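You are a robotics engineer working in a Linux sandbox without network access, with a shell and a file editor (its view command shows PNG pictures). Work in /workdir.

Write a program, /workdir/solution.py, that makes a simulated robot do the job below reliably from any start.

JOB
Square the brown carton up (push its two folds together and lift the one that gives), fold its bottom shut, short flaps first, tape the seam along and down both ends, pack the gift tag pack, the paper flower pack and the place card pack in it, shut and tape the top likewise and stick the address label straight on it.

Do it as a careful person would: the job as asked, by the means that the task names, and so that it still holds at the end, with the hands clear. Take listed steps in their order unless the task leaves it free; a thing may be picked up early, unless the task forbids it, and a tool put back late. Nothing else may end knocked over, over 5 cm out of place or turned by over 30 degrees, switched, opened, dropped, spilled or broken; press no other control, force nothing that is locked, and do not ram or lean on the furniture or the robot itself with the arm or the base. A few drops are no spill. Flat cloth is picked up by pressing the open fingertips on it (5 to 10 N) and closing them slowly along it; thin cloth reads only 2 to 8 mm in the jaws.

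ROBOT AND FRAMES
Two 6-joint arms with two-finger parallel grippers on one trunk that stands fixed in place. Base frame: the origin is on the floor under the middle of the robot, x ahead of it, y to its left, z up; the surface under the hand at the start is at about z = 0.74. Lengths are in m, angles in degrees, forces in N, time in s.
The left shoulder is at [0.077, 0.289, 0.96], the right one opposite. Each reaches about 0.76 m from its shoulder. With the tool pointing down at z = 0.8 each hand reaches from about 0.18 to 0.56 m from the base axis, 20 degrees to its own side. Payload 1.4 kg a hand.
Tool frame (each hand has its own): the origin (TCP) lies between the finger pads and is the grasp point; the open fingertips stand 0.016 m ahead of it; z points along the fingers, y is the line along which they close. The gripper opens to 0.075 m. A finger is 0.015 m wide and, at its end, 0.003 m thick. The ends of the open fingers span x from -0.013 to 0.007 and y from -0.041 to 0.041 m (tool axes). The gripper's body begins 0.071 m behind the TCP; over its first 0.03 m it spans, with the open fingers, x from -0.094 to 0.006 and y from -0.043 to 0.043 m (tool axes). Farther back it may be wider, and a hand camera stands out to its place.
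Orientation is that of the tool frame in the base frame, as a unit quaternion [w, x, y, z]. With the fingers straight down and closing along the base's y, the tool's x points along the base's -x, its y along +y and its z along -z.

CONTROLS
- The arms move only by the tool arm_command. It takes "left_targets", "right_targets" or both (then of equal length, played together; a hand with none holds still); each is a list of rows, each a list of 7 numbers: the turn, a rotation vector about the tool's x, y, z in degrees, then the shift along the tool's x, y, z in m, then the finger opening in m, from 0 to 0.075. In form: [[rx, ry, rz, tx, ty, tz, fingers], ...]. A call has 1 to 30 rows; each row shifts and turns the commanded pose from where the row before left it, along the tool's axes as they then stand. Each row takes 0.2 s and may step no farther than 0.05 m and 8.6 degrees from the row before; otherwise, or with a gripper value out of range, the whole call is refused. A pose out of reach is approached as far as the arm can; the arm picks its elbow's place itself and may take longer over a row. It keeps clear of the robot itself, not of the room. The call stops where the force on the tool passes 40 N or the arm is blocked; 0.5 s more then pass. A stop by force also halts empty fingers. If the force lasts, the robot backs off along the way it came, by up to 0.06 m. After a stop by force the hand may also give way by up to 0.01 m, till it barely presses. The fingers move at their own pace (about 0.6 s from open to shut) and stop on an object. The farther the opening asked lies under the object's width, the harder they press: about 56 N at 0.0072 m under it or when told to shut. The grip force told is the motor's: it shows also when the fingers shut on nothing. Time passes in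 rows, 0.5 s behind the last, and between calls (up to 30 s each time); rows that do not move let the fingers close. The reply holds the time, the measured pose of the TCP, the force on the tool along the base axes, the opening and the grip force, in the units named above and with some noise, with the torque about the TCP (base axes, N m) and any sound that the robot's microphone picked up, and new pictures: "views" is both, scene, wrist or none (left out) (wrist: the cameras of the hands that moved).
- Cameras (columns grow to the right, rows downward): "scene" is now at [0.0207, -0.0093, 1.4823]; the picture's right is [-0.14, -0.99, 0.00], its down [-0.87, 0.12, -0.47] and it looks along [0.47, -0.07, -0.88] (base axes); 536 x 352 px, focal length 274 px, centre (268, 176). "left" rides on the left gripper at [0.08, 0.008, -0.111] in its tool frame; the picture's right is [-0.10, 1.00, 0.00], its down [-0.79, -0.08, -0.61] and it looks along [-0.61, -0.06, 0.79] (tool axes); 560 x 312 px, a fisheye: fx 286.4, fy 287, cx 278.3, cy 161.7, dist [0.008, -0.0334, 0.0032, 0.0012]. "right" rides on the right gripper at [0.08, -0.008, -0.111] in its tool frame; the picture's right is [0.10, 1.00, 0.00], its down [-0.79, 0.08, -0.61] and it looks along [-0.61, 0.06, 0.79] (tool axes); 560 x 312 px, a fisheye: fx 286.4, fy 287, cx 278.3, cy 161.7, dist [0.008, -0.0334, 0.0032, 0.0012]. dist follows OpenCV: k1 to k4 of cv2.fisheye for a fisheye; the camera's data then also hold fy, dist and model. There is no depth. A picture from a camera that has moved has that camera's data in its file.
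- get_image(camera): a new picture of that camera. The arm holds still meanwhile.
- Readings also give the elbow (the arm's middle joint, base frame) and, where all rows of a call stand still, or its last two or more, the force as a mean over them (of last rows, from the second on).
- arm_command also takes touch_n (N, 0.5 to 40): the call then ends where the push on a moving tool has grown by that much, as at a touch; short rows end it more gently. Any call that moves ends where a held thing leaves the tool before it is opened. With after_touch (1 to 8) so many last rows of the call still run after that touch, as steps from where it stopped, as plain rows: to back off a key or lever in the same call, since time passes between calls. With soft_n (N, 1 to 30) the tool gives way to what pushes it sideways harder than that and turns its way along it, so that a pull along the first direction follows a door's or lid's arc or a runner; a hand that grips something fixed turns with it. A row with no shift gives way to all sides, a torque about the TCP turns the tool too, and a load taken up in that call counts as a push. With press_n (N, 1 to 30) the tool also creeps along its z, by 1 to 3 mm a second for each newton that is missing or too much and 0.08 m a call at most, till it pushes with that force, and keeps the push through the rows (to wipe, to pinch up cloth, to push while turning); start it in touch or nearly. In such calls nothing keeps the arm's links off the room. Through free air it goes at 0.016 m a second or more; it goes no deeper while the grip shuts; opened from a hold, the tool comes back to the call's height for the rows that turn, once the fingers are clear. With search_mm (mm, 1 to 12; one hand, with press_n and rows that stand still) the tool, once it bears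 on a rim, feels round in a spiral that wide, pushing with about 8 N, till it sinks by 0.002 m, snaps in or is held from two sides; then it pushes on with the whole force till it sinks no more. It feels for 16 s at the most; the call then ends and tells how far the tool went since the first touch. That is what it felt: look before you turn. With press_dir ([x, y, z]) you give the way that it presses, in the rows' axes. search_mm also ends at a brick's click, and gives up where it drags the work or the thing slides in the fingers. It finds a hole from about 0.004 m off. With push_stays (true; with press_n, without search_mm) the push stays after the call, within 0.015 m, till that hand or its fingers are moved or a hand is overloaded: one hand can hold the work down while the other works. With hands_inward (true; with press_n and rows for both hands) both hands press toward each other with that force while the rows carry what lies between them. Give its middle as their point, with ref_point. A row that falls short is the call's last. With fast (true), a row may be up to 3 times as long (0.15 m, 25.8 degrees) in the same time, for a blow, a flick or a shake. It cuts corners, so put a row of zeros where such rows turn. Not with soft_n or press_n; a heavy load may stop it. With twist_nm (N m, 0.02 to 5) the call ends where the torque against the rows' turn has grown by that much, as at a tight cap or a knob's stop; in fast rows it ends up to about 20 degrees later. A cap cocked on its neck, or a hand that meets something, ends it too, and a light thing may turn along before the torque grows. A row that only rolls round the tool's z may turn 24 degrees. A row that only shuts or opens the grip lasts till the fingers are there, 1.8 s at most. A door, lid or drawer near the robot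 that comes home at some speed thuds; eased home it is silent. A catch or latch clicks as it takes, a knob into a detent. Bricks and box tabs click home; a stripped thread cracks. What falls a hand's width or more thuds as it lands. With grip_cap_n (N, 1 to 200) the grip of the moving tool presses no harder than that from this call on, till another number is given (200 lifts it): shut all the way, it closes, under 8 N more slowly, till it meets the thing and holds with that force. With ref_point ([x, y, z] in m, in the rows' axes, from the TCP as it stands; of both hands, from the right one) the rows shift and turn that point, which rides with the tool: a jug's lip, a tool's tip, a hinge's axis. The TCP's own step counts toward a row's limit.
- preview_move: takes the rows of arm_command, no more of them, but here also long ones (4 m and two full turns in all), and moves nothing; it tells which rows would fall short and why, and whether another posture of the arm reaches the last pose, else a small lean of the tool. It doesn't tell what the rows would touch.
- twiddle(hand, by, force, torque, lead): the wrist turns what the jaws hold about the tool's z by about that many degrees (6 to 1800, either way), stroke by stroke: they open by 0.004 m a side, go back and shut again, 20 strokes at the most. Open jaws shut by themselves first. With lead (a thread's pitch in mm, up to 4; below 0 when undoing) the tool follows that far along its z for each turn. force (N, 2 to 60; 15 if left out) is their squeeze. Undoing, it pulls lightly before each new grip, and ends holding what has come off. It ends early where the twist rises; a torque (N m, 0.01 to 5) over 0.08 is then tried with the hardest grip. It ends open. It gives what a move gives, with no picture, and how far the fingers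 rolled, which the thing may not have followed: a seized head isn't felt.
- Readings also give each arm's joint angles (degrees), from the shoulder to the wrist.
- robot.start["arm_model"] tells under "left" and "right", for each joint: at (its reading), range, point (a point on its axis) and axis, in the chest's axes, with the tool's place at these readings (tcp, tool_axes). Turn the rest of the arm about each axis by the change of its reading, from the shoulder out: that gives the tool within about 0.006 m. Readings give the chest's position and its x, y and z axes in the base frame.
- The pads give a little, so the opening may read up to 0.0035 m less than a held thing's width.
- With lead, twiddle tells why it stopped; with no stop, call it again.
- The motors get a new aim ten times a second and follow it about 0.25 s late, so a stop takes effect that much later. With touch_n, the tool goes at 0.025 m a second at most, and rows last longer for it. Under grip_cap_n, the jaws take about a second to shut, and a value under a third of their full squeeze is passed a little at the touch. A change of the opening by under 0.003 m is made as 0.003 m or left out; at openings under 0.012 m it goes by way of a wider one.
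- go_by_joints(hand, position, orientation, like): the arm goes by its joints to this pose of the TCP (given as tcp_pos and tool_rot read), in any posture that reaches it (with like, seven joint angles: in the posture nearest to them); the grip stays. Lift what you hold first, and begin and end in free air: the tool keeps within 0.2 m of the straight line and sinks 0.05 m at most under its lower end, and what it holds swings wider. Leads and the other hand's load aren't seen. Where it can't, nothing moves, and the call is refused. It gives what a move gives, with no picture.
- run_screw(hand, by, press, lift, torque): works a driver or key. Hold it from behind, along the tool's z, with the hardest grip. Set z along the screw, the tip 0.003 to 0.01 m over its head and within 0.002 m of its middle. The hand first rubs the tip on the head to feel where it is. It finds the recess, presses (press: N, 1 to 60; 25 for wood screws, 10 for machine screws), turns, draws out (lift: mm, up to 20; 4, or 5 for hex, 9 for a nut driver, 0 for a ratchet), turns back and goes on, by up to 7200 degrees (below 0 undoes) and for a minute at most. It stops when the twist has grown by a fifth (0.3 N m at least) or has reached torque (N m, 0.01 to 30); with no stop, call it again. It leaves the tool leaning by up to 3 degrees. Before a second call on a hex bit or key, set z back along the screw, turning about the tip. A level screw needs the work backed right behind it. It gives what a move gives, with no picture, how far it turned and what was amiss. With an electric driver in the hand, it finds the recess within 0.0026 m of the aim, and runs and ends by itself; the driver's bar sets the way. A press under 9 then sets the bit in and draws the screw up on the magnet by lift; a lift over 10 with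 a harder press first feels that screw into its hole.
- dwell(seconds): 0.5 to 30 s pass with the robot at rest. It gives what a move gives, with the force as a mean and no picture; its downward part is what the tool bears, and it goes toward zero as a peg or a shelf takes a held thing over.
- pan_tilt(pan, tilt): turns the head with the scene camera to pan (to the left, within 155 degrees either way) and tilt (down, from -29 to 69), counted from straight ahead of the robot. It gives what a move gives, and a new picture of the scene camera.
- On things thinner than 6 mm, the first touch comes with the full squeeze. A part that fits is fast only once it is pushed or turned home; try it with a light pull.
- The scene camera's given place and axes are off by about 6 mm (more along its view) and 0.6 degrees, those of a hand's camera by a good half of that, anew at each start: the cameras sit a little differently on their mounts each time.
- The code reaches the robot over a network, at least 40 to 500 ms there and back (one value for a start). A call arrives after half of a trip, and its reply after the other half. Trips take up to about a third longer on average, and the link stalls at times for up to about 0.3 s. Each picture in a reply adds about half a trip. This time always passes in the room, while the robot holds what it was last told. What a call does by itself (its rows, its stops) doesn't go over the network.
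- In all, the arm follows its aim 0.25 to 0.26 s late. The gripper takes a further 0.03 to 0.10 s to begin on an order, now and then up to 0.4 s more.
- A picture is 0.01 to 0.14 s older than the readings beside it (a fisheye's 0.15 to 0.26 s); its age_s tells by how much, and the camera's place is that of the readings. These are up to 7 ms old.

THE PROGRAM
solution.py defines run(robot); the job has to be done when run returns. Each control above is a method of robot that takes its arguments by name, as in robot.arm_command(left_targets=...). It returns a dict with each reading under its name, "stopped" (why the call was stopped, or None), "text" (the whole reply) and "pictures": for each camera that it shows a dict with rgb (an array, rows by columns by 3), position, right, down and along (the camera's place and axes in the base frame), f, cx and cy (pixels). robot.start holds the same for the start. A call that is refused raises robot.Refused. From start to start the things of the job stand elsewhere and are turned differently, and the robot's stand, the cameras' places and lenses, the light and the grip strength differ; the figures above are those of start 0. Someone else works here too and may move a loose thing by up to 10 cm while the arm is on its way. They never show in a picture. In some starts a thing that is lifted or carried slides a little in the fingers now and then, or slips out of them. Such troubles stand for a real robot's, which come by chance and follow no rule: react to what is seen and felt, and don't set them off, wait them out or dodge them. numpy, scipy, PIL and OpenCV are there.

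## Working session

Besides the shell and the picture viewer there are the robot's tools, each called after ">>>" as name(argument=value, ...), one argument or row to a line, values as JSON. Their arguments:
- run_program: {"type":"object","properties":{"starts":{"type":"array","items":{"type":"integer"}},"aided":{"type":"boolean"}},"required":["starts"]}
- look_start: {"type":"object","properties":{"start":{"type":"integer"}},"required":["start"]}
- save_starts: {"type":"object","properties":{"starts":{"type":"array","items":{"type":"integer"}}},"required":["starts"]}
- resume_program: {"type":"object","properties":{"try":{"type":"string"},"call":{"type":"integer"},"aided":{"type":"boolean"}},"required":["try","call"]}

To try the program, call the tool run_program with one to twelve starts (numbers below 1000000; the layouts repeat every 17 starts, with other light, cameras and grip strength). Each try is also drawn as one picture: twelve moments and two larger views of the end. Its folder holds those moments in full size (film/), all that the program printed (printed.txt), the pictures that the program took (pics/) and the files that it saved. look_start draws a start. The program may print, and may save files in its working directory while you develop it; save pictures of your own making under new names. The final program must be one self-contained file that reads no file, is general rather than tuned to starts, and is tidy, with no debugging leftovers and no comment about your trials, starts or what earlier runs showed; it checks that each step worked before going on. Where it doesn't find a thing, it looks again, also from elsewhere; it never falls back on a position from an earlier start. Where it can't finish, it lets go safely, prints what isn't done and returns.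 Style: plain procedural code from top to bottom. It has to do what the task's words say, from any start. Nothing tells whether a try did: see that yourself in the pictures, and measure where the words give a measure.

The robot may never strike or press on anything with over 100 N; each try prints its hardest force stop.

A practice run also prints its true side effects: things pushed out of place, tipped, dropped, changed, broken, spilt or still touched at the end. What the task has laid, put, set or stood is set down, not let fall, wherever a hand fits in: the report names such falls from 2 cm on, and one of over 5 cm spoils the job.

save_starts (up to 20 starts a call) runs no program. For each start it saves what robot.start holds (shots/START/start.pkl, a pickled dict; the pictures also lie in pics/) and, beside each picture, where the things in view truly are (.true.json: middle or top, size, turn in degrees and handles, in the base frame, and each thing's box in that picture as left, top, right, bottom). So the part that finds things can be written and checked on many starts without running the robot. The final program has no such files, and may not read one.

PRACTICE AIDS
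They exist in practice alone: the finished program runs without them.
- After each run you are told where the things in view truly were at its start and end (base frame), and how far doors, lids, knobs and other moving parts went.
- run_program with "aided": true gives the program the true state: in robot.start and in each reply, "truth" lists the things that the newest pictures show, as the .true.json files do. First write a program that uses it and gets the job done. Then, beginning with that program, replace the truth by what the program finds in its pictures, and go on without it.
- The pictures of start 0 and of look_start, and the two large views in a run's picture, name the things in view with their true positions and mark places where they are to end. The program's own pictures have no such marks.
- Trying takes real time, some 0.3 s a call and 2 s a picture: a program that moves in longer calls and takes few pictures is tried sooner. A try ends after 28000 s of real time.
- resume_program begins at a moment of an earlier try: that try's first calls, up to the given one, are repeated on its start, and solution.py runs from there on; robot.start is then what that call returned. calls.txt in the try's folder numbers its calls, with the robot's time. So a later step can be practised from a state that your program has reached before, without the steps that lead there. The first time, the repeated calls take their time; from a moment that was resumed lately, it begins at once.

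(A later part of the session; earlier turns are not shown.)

View /workdir/pics/a.png

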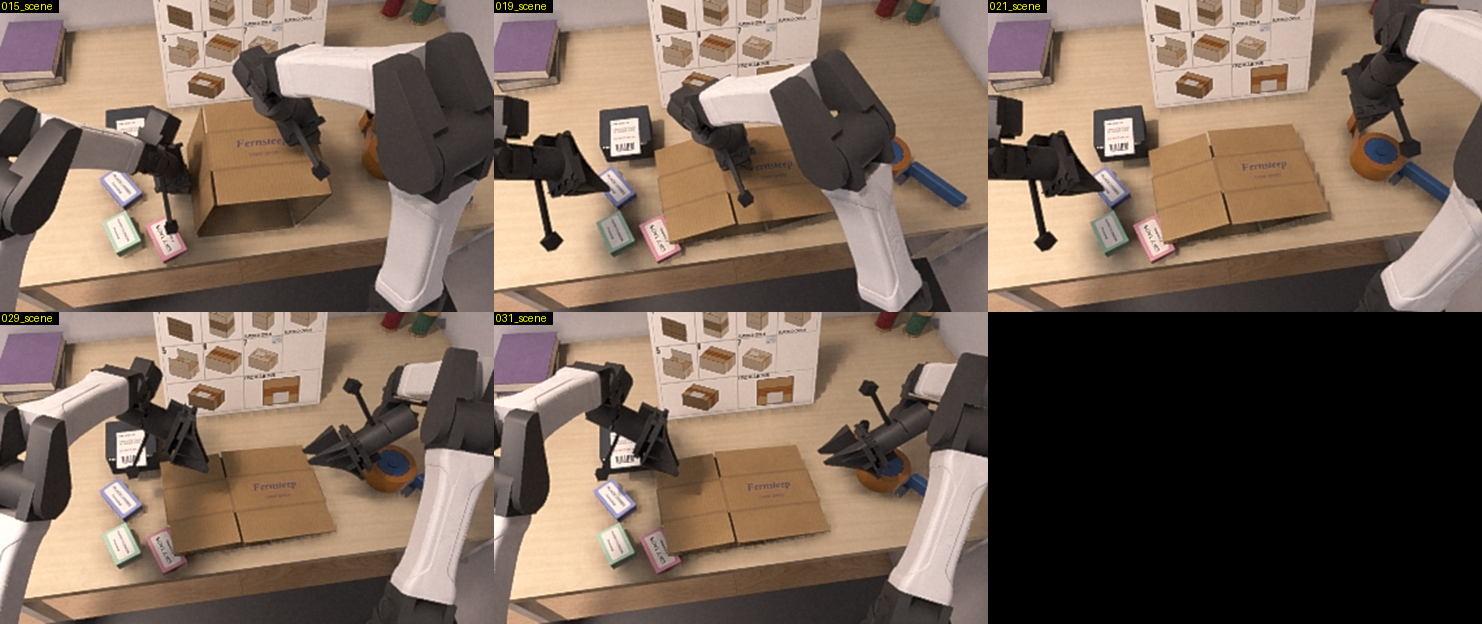

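```bash
cd /workdir; ls dev; wc -l dev/*.py
```

```text
b.sh
cam.py
dq.py
dv.py
e1.py
e2.py
e3.py
e4.py
e5.py
e6.py
e7.py
geo.py
job.py
kin.py
lay.py
lib0.py
mont.py
mot.py
p1.py
proxy.py
s1.py
s2.py
s3.py
s4.py
s5.py
sv.py
t1.py
t2.py
t3.py
t4.py
t5.py
v.py
   42 dev/cam.py
    8 dev/dq.py
   27 dev/dv.py
   29 dev/e1.py
   11 dev/e2.py
   16 dev/e3.py
   25 dev/e4.py
   12 dev/e5.py
   32 dev/e6.py
   41 dev/e7.py
   99 dev/geo.py
  104 dev/job.py
  151 dev/kin.py
   29 dev/lay.py
   59 dev/lib0.py
   20 dev/mont.py
  175 dev/mot.py
   10 dev/p1.py
   47 dev/proxy.py
   48 dev/s1.py
   18 dev/s2.py
   17 dev/s3.py
   35 dev/s4.py
   20 dev/s5.py
    6 dev/sv.py
   24 dev/t1.py
   27 dev/t2.py
   26 dev/t3.py
   24 dev/t4.py
   27 dev/t5.py
   33 dev/v.py
 1242 total
```

```bash
cd /workdir/dev; cat kin.py cam.py mot.py job.py proxy.py b.sh
```

```text
import math
import numpy as np
import cv2
from scipy.optimize import minimize
from scipy.spatial.transform import Rotation as Rot

X, Y, Z = np.eye(3)
HANDS = ('left', 'right')
SIDE = {'left': 1.0, 'right': -1.0}
J_LO = np.array([-140., -80., 24., -87., 8., -115.])
J_HI = np.array([165., 110., 172., 83., 172., 115.])
WRIST = np.array([0.044, 0, 0.1665])
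TABLE = 0.74


def vec(*v):
    return np.array(v, float)


def unit(v):
    v = np.asarray(v, float)
    return v / np.linalg.norm(v)


def rot(axis, deg):
    return Rot.from_rotvec(unit(axis) * math.radians(deg)).as_matrix()


def rotvec(R):
    return np.degrees(Rot.from_matrix(R).as_rotvec())


def quat_to_mat(q):
    return Rot.from_quat([q[1], q[2], q[3], q[0]]).as_matrix()


def mat_to_quat(R):
    q = Rot.from_matrix(R).as_quat()
    return [float(q[3]), float(q[0]), float(q[1]), float(q[2])]


def frame(z, x):
    z = unit(z)
    x = np.asarray(x, float)
    x = unit(x - z * (x @ z))
    return np.column_stack([x, np.cross(z, x), z])


def fk(h, q, links=False):
    s = SIDE[h]
    az = -s * q[0]
    A = rot(Z, az)
    base = vec(0.06, 0.3 * s, 0.96)
    sh = base + A @ vec(0.02, 0, 0)
    R2 = A @ rot(Y, q[1])
    el = sh + R2 @ vec(0, 0, 0.264)
    R3 = R2 @ rot(Y, q[2])
    w4 = el + R3 @ vec(-0.06, 0, 0.245)
    R4 = R3 @ rot(Y, q[3])
    w5 = w4 + R4 @ vec(0, 0, 0.074)
    R5 = R4 @ rot(X, -s * (q[4] - 90))
    R = R5 @ rot(Z, -s * q[5])
    p = w5 + R @ vec(0.044, 0, 0.1665)
    if links:
        return p, R, [sh, el, w4, w5]
    return p, R


def ik(h, p, R):
    """Joint angles, and by how many degrees they stay inside their ranges (below 0: out of reach)."""
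    s = SIDE[h]
    w = p - R @ WRIST - (0.06, 0.3 * s, 0.96)
    az = math.atan2(w[1], w[0])
    c, n = math.cos(az), math.sin(az)
    x, _, z = R.T @ np.array([[c, -n, 0], [n, c, 0], [0, 0, 1]])
    pitch = (math.atan2(z[0], z[2]) + 1) % (2 * math.pi) - 1
    side = math.asin(max(-1, min(1, -z[1])))
    cp, sp, cs, ss = math.cos(pitch), math.sin(pitch), math.cos(side), math.sin(side)
    roll = math.atan2(x @ (sp * ss, cs, cp * ss), x @ (cp, 0, -sp))
    u, v = math.hypot(w[0], w[1]) - 0.02 - 0.074 * sp, w[2] - 0.074 * cp
    a, b, d = 0.264, math.hypot(0.245, 0.06), math.hypot(u, v)
    bend = math.acos(max(-1, min(1, (d * d - a * a - b * b) / (2 * a * b))))
    q2 = math.atan2(u, v) - math.atan2(b * math.sin(bend), a + b * math.cos(bend))
    q3 = bend + math.atan2(0.06, 0.245)
    q = np.degrees([-s * az, q2, q3, pitch - q2 - q3, math.pi / 2 - s * side, -s * roll])
    return q, min((q - J_LO).min(), (J_HI - q).min()) - max(0.0, d - a - b) * 1000


def jacobian(h, q):
    p, R = fk(h, q)
    J = np.zeros((6, 6))
    for i in range(6):
        p1, R1 = fk(h, q + np.eye(6)[i] * 0.01)
        J[:3, i] = (p1 - p) / math.radians(0.01)
        J[3:, i] = rotvec(R1 @ R.T) / 0.01
    return J


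KP = np.array([320., 350., 280., 12., 12., 12.])


def loaded(h, p, R, f, at=None, f2=None, at2=None):
    """The pose to command so that the hand, held at p and R, pushes with force f at point at."""
    q, _ = ik(h, p, R)
    w = np.zeros(6)
    for g, a in ((f, at), (f2, at2)):
        if g is not None:
            g = np.asarray(g, float)
            w += np.concatenate([g, np.zeros(3) if a is None else np.cross(a - p, g)])
    return fk(h, q + np.degrees(jacobian(h, q).T @ w / KP))


def hand_points(opening):
    """Points on the hand's skin in the tool frame, the ends of the fingers left out."""
    pts = []
    for z in np.arange(-0.01, -0.072, -0.012):
        back, thick = max(z - 0.025, -0.095), 0.003 + 0.26 * (0.016 - z)
        pts += [(x, s * (opening / 2 + thick), z) for x in np.linspace(0.006, back, int(-back / 0.016) + 2) for s in (1, -1)]
    pts += [(x, y, z) for x in np.linspace(-0.095, 0.005, 7) for y in np.linspace(-0.043, 0.043, 6) for z in (-0.07, -0.093)]
    pts += [(-0.045 + 0.03 * math.cos(a), 0.03 * math.sin(a), z) for a in np.arange(8) * math.pi / 4 for z in np.arange(-0.11, -0.2, -0.02)]
    pts += [(x, 0, -0.122) for x in np.arange(0, 0.07, 0.015)]
    pts += [(x, y, z) for x in (0.07, 0.088, 0.105) for y in (-0.022, 0, 0.022) for z in (-0.104, -0.138)]
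    return np.array(pts)


def clearance(pts, boxes):
    """How far each point lies outside the table and the boxes (middle, axes, half sizes)."""
    d = pts[:, 2] - TABLE
    for c, A, half in boxes:
        e = np.abs((pts - c) @ A) - half
        d = np.minimum(d, np.linalg.norm(np.maximum(e, 0), axis=1) + np.minimum(e.max(1), 0))
    return d


def posture(h, tips, wishes, opening=0.0, boxes=(), stiff=(1, 1, 1), room=0.012, margin=10):
    """The turn of the tool, in its own axes, that brings the wished orientations within reach and clear of the boxes."""
    skin = hand_points(opening)

    def cost(v):
        D = Rot.from_rotvec(np.radians(v)).as_matrix()
        total = ((v * stiff) ** 2).sum() * 0.02
        for tip, wish in zip(tips, wishes):
            R = wish @ D
            p = tip - R[:, 2] * 0.016
            w = p - R @ WRIST
            total += max(0, margin - ik(h, p, R)[1]) ** 2 + (1000 * max(0, min(0.2 - w[0], 0.97 - w[2]))) ** 2
            total += (1000 * max(0, room - clearance(skin @ R.T + p, boxes).min())) ** 2
        return total
    v = minimize(cost, np.zeros(3), method='Nelder-Mead',
                 options=dict(initial_simplex=np.vstack([np.zeros(3), 15 * np.eye(3)]) - 4, xatol=0.5, fatol=0.3, maxfev=150)).x
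    return Rot.from_rotvec(np.radians(v)).as_matrix()


def cam_axes(pic):
    return np.column_stack([unit(pic['right']), unit(pic['down']), unit(pic['along'])])


def project(pic, pts):
    """Pixels of points of the base frame."""
    c = (np.asarray(pts, float) - pic['position']) @ cam_axes(pic)
    if pic.get('model') == 'fisheye':
        r = np.hypot(c[..., 0], c[..., 1]) + 1e-12
        th = np.minimum(np.arctan2(r, c[..., 2]), 1.45)
        k = pic['dist']
        t2 = th * th
        s = th * (1 + t2 * (k[0] + t2 * (k[1] + t2 * (k[2] + t2 * k[3])))) / r
        return np.stack([pic['cx'] + pic['f'] * s * c[..., 0], pic['cy'] + pic['fy'] * s * c[..., 1]], -1)
    d = np.maximum(c[..., 2], 1e-3)
    return np.stack([pic['cx'] + pic['f'] * c[..., 0] / d, pic['cy'] + pic['f'] * c[..., 1] / d], -1)


def rays(pic, px):
    """Unit rays of the base frame through pixels."""
    px = np.asarray(px, float)
    x = (px[..., 0] - pic['cx']) / pic['f']
    y = (px[..., 1] - pic['cy']) / pic.get('fy', pic['f'])
    if pic.get('model') == 'fisheye':
        r = np.hypot(x, y) + 1e-12
        k = pic['dist']
        th = r.copy()
        for _ in range(8):
            t2 = th * th
            th = r / (1 + t2 * (k[0] + t2 * (k[1] + t2 * (k[2] + t2 * k[3]))))
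        c = np.stack([np.sin(th) * x / r, np.sin(th) * y / r, np.cos(th)], -1)
    else:
        c = np.stack([x, y, np.ones_like(x)], -1)
        c /= np.linalg.norm(c, axis=-1, keepdims=True)
    return c @ cam_axes(pic).T


def on_plane(pic, px, z):
    d = rays(pic, px)
    return pic['position'] + d * ((z - pic['position'][2]) / d[..., 2])[..., None]

np.set_printoptions(precision=4, suppress=True, linewidth=200)
S = {}
DOWN = frame(-Z, -X)


def init(robot):
    S['robot'] = robot
    S['last'] = robot.start
    S['cmd'] = {h: pose(h) for h in HANDS}
    S['grip'] = {h: float(np.clip(robot.start[h + '_finger_gap'], 0, 0.075)) for h in HANDS}
    for h in HANDS:
        if robot.start[h + '_gripper_force'] > 3:
            S['grip'][h] = 0.0
    S['n'] = 0


def pose(h):
    r = S['last']
    return np.array(r[h + '_tcp_pos'], float), quat_to_mat(r[h + '_tool_rot'])


def force(h):
    return np.array(S['last'][h + '_ft_force'])


def gap(h):
    return S['last'][h + '_finger_gap']


def go(left=None, right=None, step=0.035, turn=8.0, hold=0, tag='', **kw):
    """left, right: a waypoint (p, R, g) or a list of them; None in a waypoint keeps the value."""
    ways = {h: (w if isinstance(w, list) else [w]) for h, w in (('left', left), ('right', right)) if w is not None}
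    count = max(len(w) for w in ways.values())
    cur = {h: (S['cmd'][h][0], S['cmd'][h][1], S['grip'][h]) for h in ways}
    rows = {h: [] for h in ways}
    worst = {h: (99, None) for h in ways}
    for k in range(count):
        nxt = {}
        n = 1
        for h, w in ways.items():
            t = tuple(w[min(k, len(w) - 1)]) + (None, None)
            nxt[h] = tuple(cur[h][i] if t[i] is None else (np.asarray(t[i], float) if i < 2 else t[i]) for i in range(3))
            n = max(n, math.ceil(np.linalg.norm(nxt[h][0] - cur[h][0]) / step - 1e-6),
                    math.ceil(np.linalg.norm(rotvec(cur[h][1].T @ nxt[h][1])) / turn - 1e-6))
        for h in ways:
            p, R, _ = cur[h]
            dp = (nxt[h][0] - p) / n
            rv = rotvec(R.T @ nxt[h][1]) / n
            for i in range(n):
                rows[h].append([float(v) for v in (*rv, *(R.T @ dp), nxt[h][2])])
                R = R @ Rot.from_rotvec(np.radians(rv)).as_matrix()
                p = p + dp
                q, m = ik(h, p, R)
                if m < worst[h][0]:
                    worst[h] = (m, q.round(0))
        cur = nxt
    for h in ways:
        rows[h] += [[0.0] * 6 + [float(cur[h][2])]] * hold
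        if worst[h][0] < 0:
            print('   !! reach', h, round(worst[h][0], 1), worst[h][1])
    total = len(next(iter(rows.values())))
    views = kw.pop('views', None)
    for i in range(0, total, 30):
        extra = dict(kw)
        if views and i + 30 >= total:
            extra['views'] = views
        r = S['robot'].arm_command(**{h + '_targets': rows[h][i:i + 30] for h in ways}, **extra)
        S['last'] = r
        S['n'] += 1
        if r['stopped']:
            break
    odd = [l for l in r['text'].split('\n') if not l.startswith(('t:', 'left_', 'right_', 'chest', 'head', 'left joints', 'right joints', 'pictures'))]
    odd = [l for l in odd if not l.startswith('stops so far')]
    for h in ways:
        S['grip'][h] = cur[h][2]
        pm, Rm = pose(h)
        S['cmd'][h] = (pm, Rm) if r['stopped'] or 'short' in r['text'] or 'press_n' in kw or 'soft_n' in kw else cur[h][:2]
        S.get("quiet") or print("#%d t%.0f" % (S["n"], r["t"]), tag, h[0], pm.round(3), 'e', ((pm - cur[h][0]) * 1000).round(0), rotvec(Rm @ cur[h][1].T).round(0), 'F', r[h + '_ft_force'], 'g', r[h + '_finger_gap'], r[h + '_gripper_force'])
    log('go', tag, {h: cur[h] for h in ways}, r)
    if odd:
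        print('    ', ' | '.join(odd)[:400])
    return r


def shot(cam):
    r = S['robot'].get_image(camera=cam)
    S['n'] += 1
    print('#%d' % S['n'], 'pic', cam)
    S['pic'] = r
    log('pic', cam, None, r)
    return r


def log(kind, tag, cmd, r):
    import pickle
    with open('log.pkl', 'ab') as f:
        pickle.dump((S['n'], kind, tag, cmd, {k: v for k, v in r.items() if k != 'pictures'}, {c: {a: b for a, b in p.items() if a != 'rgb'} for c, p in r.get('pictures', {}).items()}), f)


def tipat(p, R):
    return np.asarray(p, float) - R[:, 2] * 0.016


def push(h, tip, R, f, g=None):
    return (*loaded(h, tipat(tip, R), R, f, np.asarray(tip, float)), g)


def truth(r=None, only=''):
    r = r or S.get('pic')
    out = []
    for t in r.get('truth', []):
        if only in t['name']:
            n = t['name'].replace('brown carton', 'C').replace(' flap', '').replace('bottom', 'B').replace('top', 'T')
            if 'now' in t:
                out.append('%s %.1f' % (n, t['now']))
            elif 'centre' in t and (only or 'pack' not in n and 'feeder' not in n and 'leaflet' not in n):
                out.append('%s %s y%.0f t%s' % (n, t['centre'], t['yaw'], t['tilt']))
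            elif 'top' in t:
                out.append('%s %s' % (n, t['top']))
    print('     T:', '; '.join(out))


CAM_P = {'left': vec(0.08, 0.008, -0.111), 'right': vec(0.08, -0.008, -0.111)}


def look_pose(h, cam, target, off=20):
    """Tool pose that puts the camera at cam, with target off degrees above the picture's middle."""
    d = unit(np.asarray(target) - cam)
    a = math.radians(37.6 - off)
    dt = vec(-math.sin(a), 0, math.cos(a))
    best = None
    for k in range(0, 360, 10):
        F = frame(d, rot(d, k) @ np.cross(d, vec(0.3, 0.5, 0.8)))
        R = F @ frame(dt, X).T
        p = cam - R @ CAM_P[h]
        q, m = ik(h, p, R)
        low = min((p + R @ vec(x, y, z))[2] for x, y, z in [(0, .04, .016), (0, -.04, .016), (-.094, .045, -.07), (-.094, -.045, -.07)])
        sc = min(m, 15) + min(low - 0.82, 0) * 300 - abs(q[5]) * 0.02
        if best is None or sc > best[0]:
            best = (sc, p, R, m, low)
    print('look', best[1], best[3], best[4])
    return best[1], best[2]


def jway(h, p, R, g=None, via=()):
    """Waypoints that lead to a pose along a straight line in joint space."""
    qs = [ik(h, *S['cmd'][h])[0]] + [np.array(v, float) for v in via] + [ik(h, p, R)[0]]
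    out = []
    for a, b in zip(qs, qs[1:]):
        n = max(1, math.ceil(np.abs(b - a).max() / 6))
        out += [(*fk(h, a + (b - a) * (i + 1) / n), g) for i in range(n)]
    return out


GP = vec(-0.195, 0.033, -0.007)
GR = frame(-Z, X)


def gun_axes(u, e):
    e = math.radians(e)
    gx = -(u * math.cos(e) + Z * math.sin(e))
    gy = -u * math.sin(e) + Z * math.cos(e)
    return np.column_stack([gx, gy, np.cross(gx, gy)])


def gun_way(o, G, f=(0, 0, 0)):
    o = np.asarray(o, float)
    return (*loaded('right', o + G @ GP, G @ GR, f, o, [0, 0, 4.0], o + G @ vec(-0.11, 0.04, 0)), 0.0)


def gun_read():
    p, R = pose('right')
    G = R @ GR.T
    return p - G @ GP, G


def tru(r=None):
    r = r or shot('scene')
    T = {t['name']: t for t in r['truth']}
    S.setdefault('T', {}).update(T)
    return T


def report(tag=''):
    T = tru()
    a = [t['now'] if 'back' not in n else 180 - t['now'] for n, t in T.items() if n.endswith('wall')]
    fl = ['%s%s %.0f' % (n.split()[2][0], n.split()[3][0].upper(), t['now']) for n, t in T.items() if 'flap' in n]
    c = T.get('brown carton', {})
    print('   ', tag, 'wall', np.round(a[:1], 1), c.get('centre'), c.get('yaw'), c.get('tilt'), 'in', T.get('brown carton inside', {}).get('top'), ' '.join(sorted(fl, key=lambda s: s[1] + s[0])),
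          [t for n, t in T.items() if 'tape' in n and 'gun' not in n])
    return T


PARK_G = rot(Z, 35)
PARK_O = vec(0.36, -0.58, 0.769) - PARK_G @ vec(-0.2, 0.033, 0)


def park_gun():
    t = S['T']['blue tape gun']
    G = rot(Z, t['yaw'])
    o = np.array(t['centre']) + G @ vec(0.141, -0.05, 0)
    hold = vec(-0.213, 0.033, -0.005)
    p0, p1 = o + G @ hold, PARK_O + PARK_G @ hold
    go(right=[(p0 + Z * 0.09, G @ DOWN, 0.06), (p0, G @ DOWN)])
    go(right=(None, None, 0.0), hold=2)
    go(right=[(p0 + Z * 0.035, G @ DOWN), (p1 + Z * 0.035, PARK_G @ DOWN), (p1, PARK_G @ DOWN)], step=0.02)
    go(right=(None, None, 0.06), hold=2)
    go(right=(p1 + Z * 0.09, None))


def square(over=150):
    t = S['T']['brown carton']
    W = rot(Z, t['yaw'] + 90)
    a, b = W[:, 0], W[:, 1]
    fold = np.array([*t['centre'][:2], 0]) + b * 0.11

    def at(y, z):
        return fold + b * y + Z * z

    def tilt(d):
        return W @ rot(X, d) @ rot(Y, -20) @ DOWN

    def arc(th, tr, f, shift=0.0, d=0.012):
        an = math.radians(th)
        R = tilt(tr)
        c = at(shift - 0.207 - 0.152 * math.cos(an), 0.744 + 0.152 * math.sin(an))
        return push('right', c + d * R[:, 2] - 0.004 * W @ rot(X, tr) @ Y, R, W @ vec(*f))

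    def lf(tl, f, shift=0.0, z=0.745, fz=-6):
        return push('left', at(0.006 + shift, z), tilt(-tl), W @ vec(0, -f, fz))
    RL, RR = tilt(-20), tilt(3)
    go(left=(tipat(at(0.004, 0.80), RL), RL, 0.0), right=(tipat(at(-0.38, 0.82), RR), RR, 0.0))
    go(left=(tipat(at(0.006, 0.75), RL), RL, 0.0), right=(tipat(at(-0.38, 0.75), RR), RR, 0.0), step=0.02)
    go(left=lf(20, 2), right=push('right', at(-0.378, 0.742), RR, [0, 0, -2]), step=0.01)
    go(left=lf(20, 18), right=push('right', at(-0.358, 0.742), RR, W @ vec(0, 22, -1)), step=0.012, turn=4)
    go(left=[lf(20, 18), lf(20, 11), lf(20, 6), lf(22, 3, 0.005, 0.752, 0), lf(28, 3, -0.015, 0.755, 0), lf(34, 3, -0.035, 0.755, 0), lf(40, 3, -0.05, 0.755, 0)],
       right=[arc(9, 3, [0, 22, -1], 0, 0.008), arc(16, 3, [0, 14, -1]), arc(30, 0, [0, 8, -1]), arc(45, -5, [0, 4, -1]), arc(60, -15, [0, 3, -1], -0.02), arc(75, -25, [0, 2, -2], -0.04), arc(90, -35, [0, 2, -3], -0.055)], step=0.012, turn=4)
    go(right=arc(100, -40, [0, 3, -8], -0.055), step=0.012, turn=4)
    report('100')
    R = tilt(-40)
    go(left=[(tipat(at(-0.02, 0.80), R), R), (tipat(at(0.16, 0.90) - a * 0.05, R), R)])
    go(right=[arc(th, -35, [0, 1, -4], -0.055) for th in (115, 130, 140, over)], step=0.012, turn=4)
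    report('over')
    go(right=[arc(th, -30, [0, 0, -1], -0.055) for th in (135, 120, 105, 90, 75)] + [(tipat(at(-0.36, 0.92), tilt(-10)), tilt(-10))], step=0.015, turn=5)
    return report('rest')


def clasp_pose(h, spin):
    s = SIDE[h]
    if h == 'left':
        return rot(Y, spin - 60) @ rot(X, -60) @ rot(Z, -90) @ DOWN
    return rot(Y, spin - 72) @ rot(X, 50) @ rot(Z, -90) @ DOWN


def turn_over(c0, yaw0, c1, yaw1, way):
    """Takes the carton between both hands by its ends and gives it a quarter turn about its length."""
    s0, s1 = (0, 90) if way > 0 else (90, 0)

    def hands(c, yaw, spin, out, f):
        W = rot(Z, yaw)
        return {h: push(h, c + W @ Y * SIDE[h] * (0.111 + out), W @ clasp_pose(h, spin), W @ Y * -SIDE[h] * f + Z * 0.5 * (f > 0), 0.04) for h in HANDS}

    def run(ways, **kw):
        go(**{h: [w[h] for w in ways] for h in HANDS}, **kw)
    top = 0.897
    w = hands(vec(c0[0], c0[1], 0.93), yaw0, s0, 0.05, 0)
    J = {h: jway(h, *w[h]) for h in HANDS}
    go(**J, turn=8.5, step=0.045)
    run([hands(c0, yaw0, s0, 0.03, 0)])
    run([hands(c0, yaw0, s0, 0.0, 1), hands(c0, yaw0, s0, 0.0, 7)], step=0.01)
    ways = []
    for k in np.linspace(0, 1, 7):
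        c = c0 + (c1 - c0) * k
        c[2] = top - 0.015 * (k in (0, 1))
        ways.append(hands(c, yaw0 + (yaw1 - yaw0) * k, s0 + (s1 - s0) * k, 0, 7))
    run(ways + [hands(c1 - Z * 0.004, yaw1, s1, 0, 7)], step=0.015, turn=5)
    report('turned')
    run([hands(c1, yaw1, s1, 0, 0), hands(c1, yaw1, s1, 0.04, 0)], step=0.012)


import pickle as _pk, base64 as _b64


class Proxy:
    """Dev only: counts calls and keeps the program's state before each of them."""

    def __init__(self, robot):
        self.r = robot
        self.start = robot.start
        self.n = RESUME_CALL

    def keep(self):
        st = {k: v for k, v in S.items() if k not in ('robot', 'last', 'pic')}
        with open('state.pkl', 'ab') as f:
            _pk.dump((self.n, st), f)

    def __getattr__(self, name):
        f = getattr(self.r, name)
        if name == 'Refused':
            return f

        def call(**kw):
            self.keep()
            r = f(**kw)
            self.n += 1
            return r
        return call


_init, _run = init, run


def init(robot):
    _init(robot)
    if RESUME:
        S.update(_pk.loads(_b64.b64decode(RESUME)))
    S['n'] = RESUME_CALL


def run(robot):
    p = Proxy(robot)
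    try:
        _run(p)
    finally:
        p.keep()
#!/bin/bash
# b.sh X.py [RUN CALL]
cd /workdir/dev; cat kin.py cam.py mot.py job.py "$1" > ../solution.py
python3 - "$2" "$3" >> ../solution.py <<'PY'
import sys,glob,pickle,base64
if sys.argv[1]:
    run,call=int(sys.argv[1]),int(sys.argv[2])
    f=open(glob.glob('/workdir/runs/%03d_*'%run)[0]+'/state.pkl','rb'); st=None
    while True:
        try: n,s=pickle.load(f)
        except EOFError: break
        if n==call: st=s
    assert st is not None
    print('\nRESUME_CALL=%d\nRESUME=%r'%(call,base64.b64encode(pickle.dumps(st))))
else: print('\nRESUME_CALL=0\nRESUME=None')
PY
cat proxy.py >> ../solution.py; python3 -m py_compile ../solution.py && date
```

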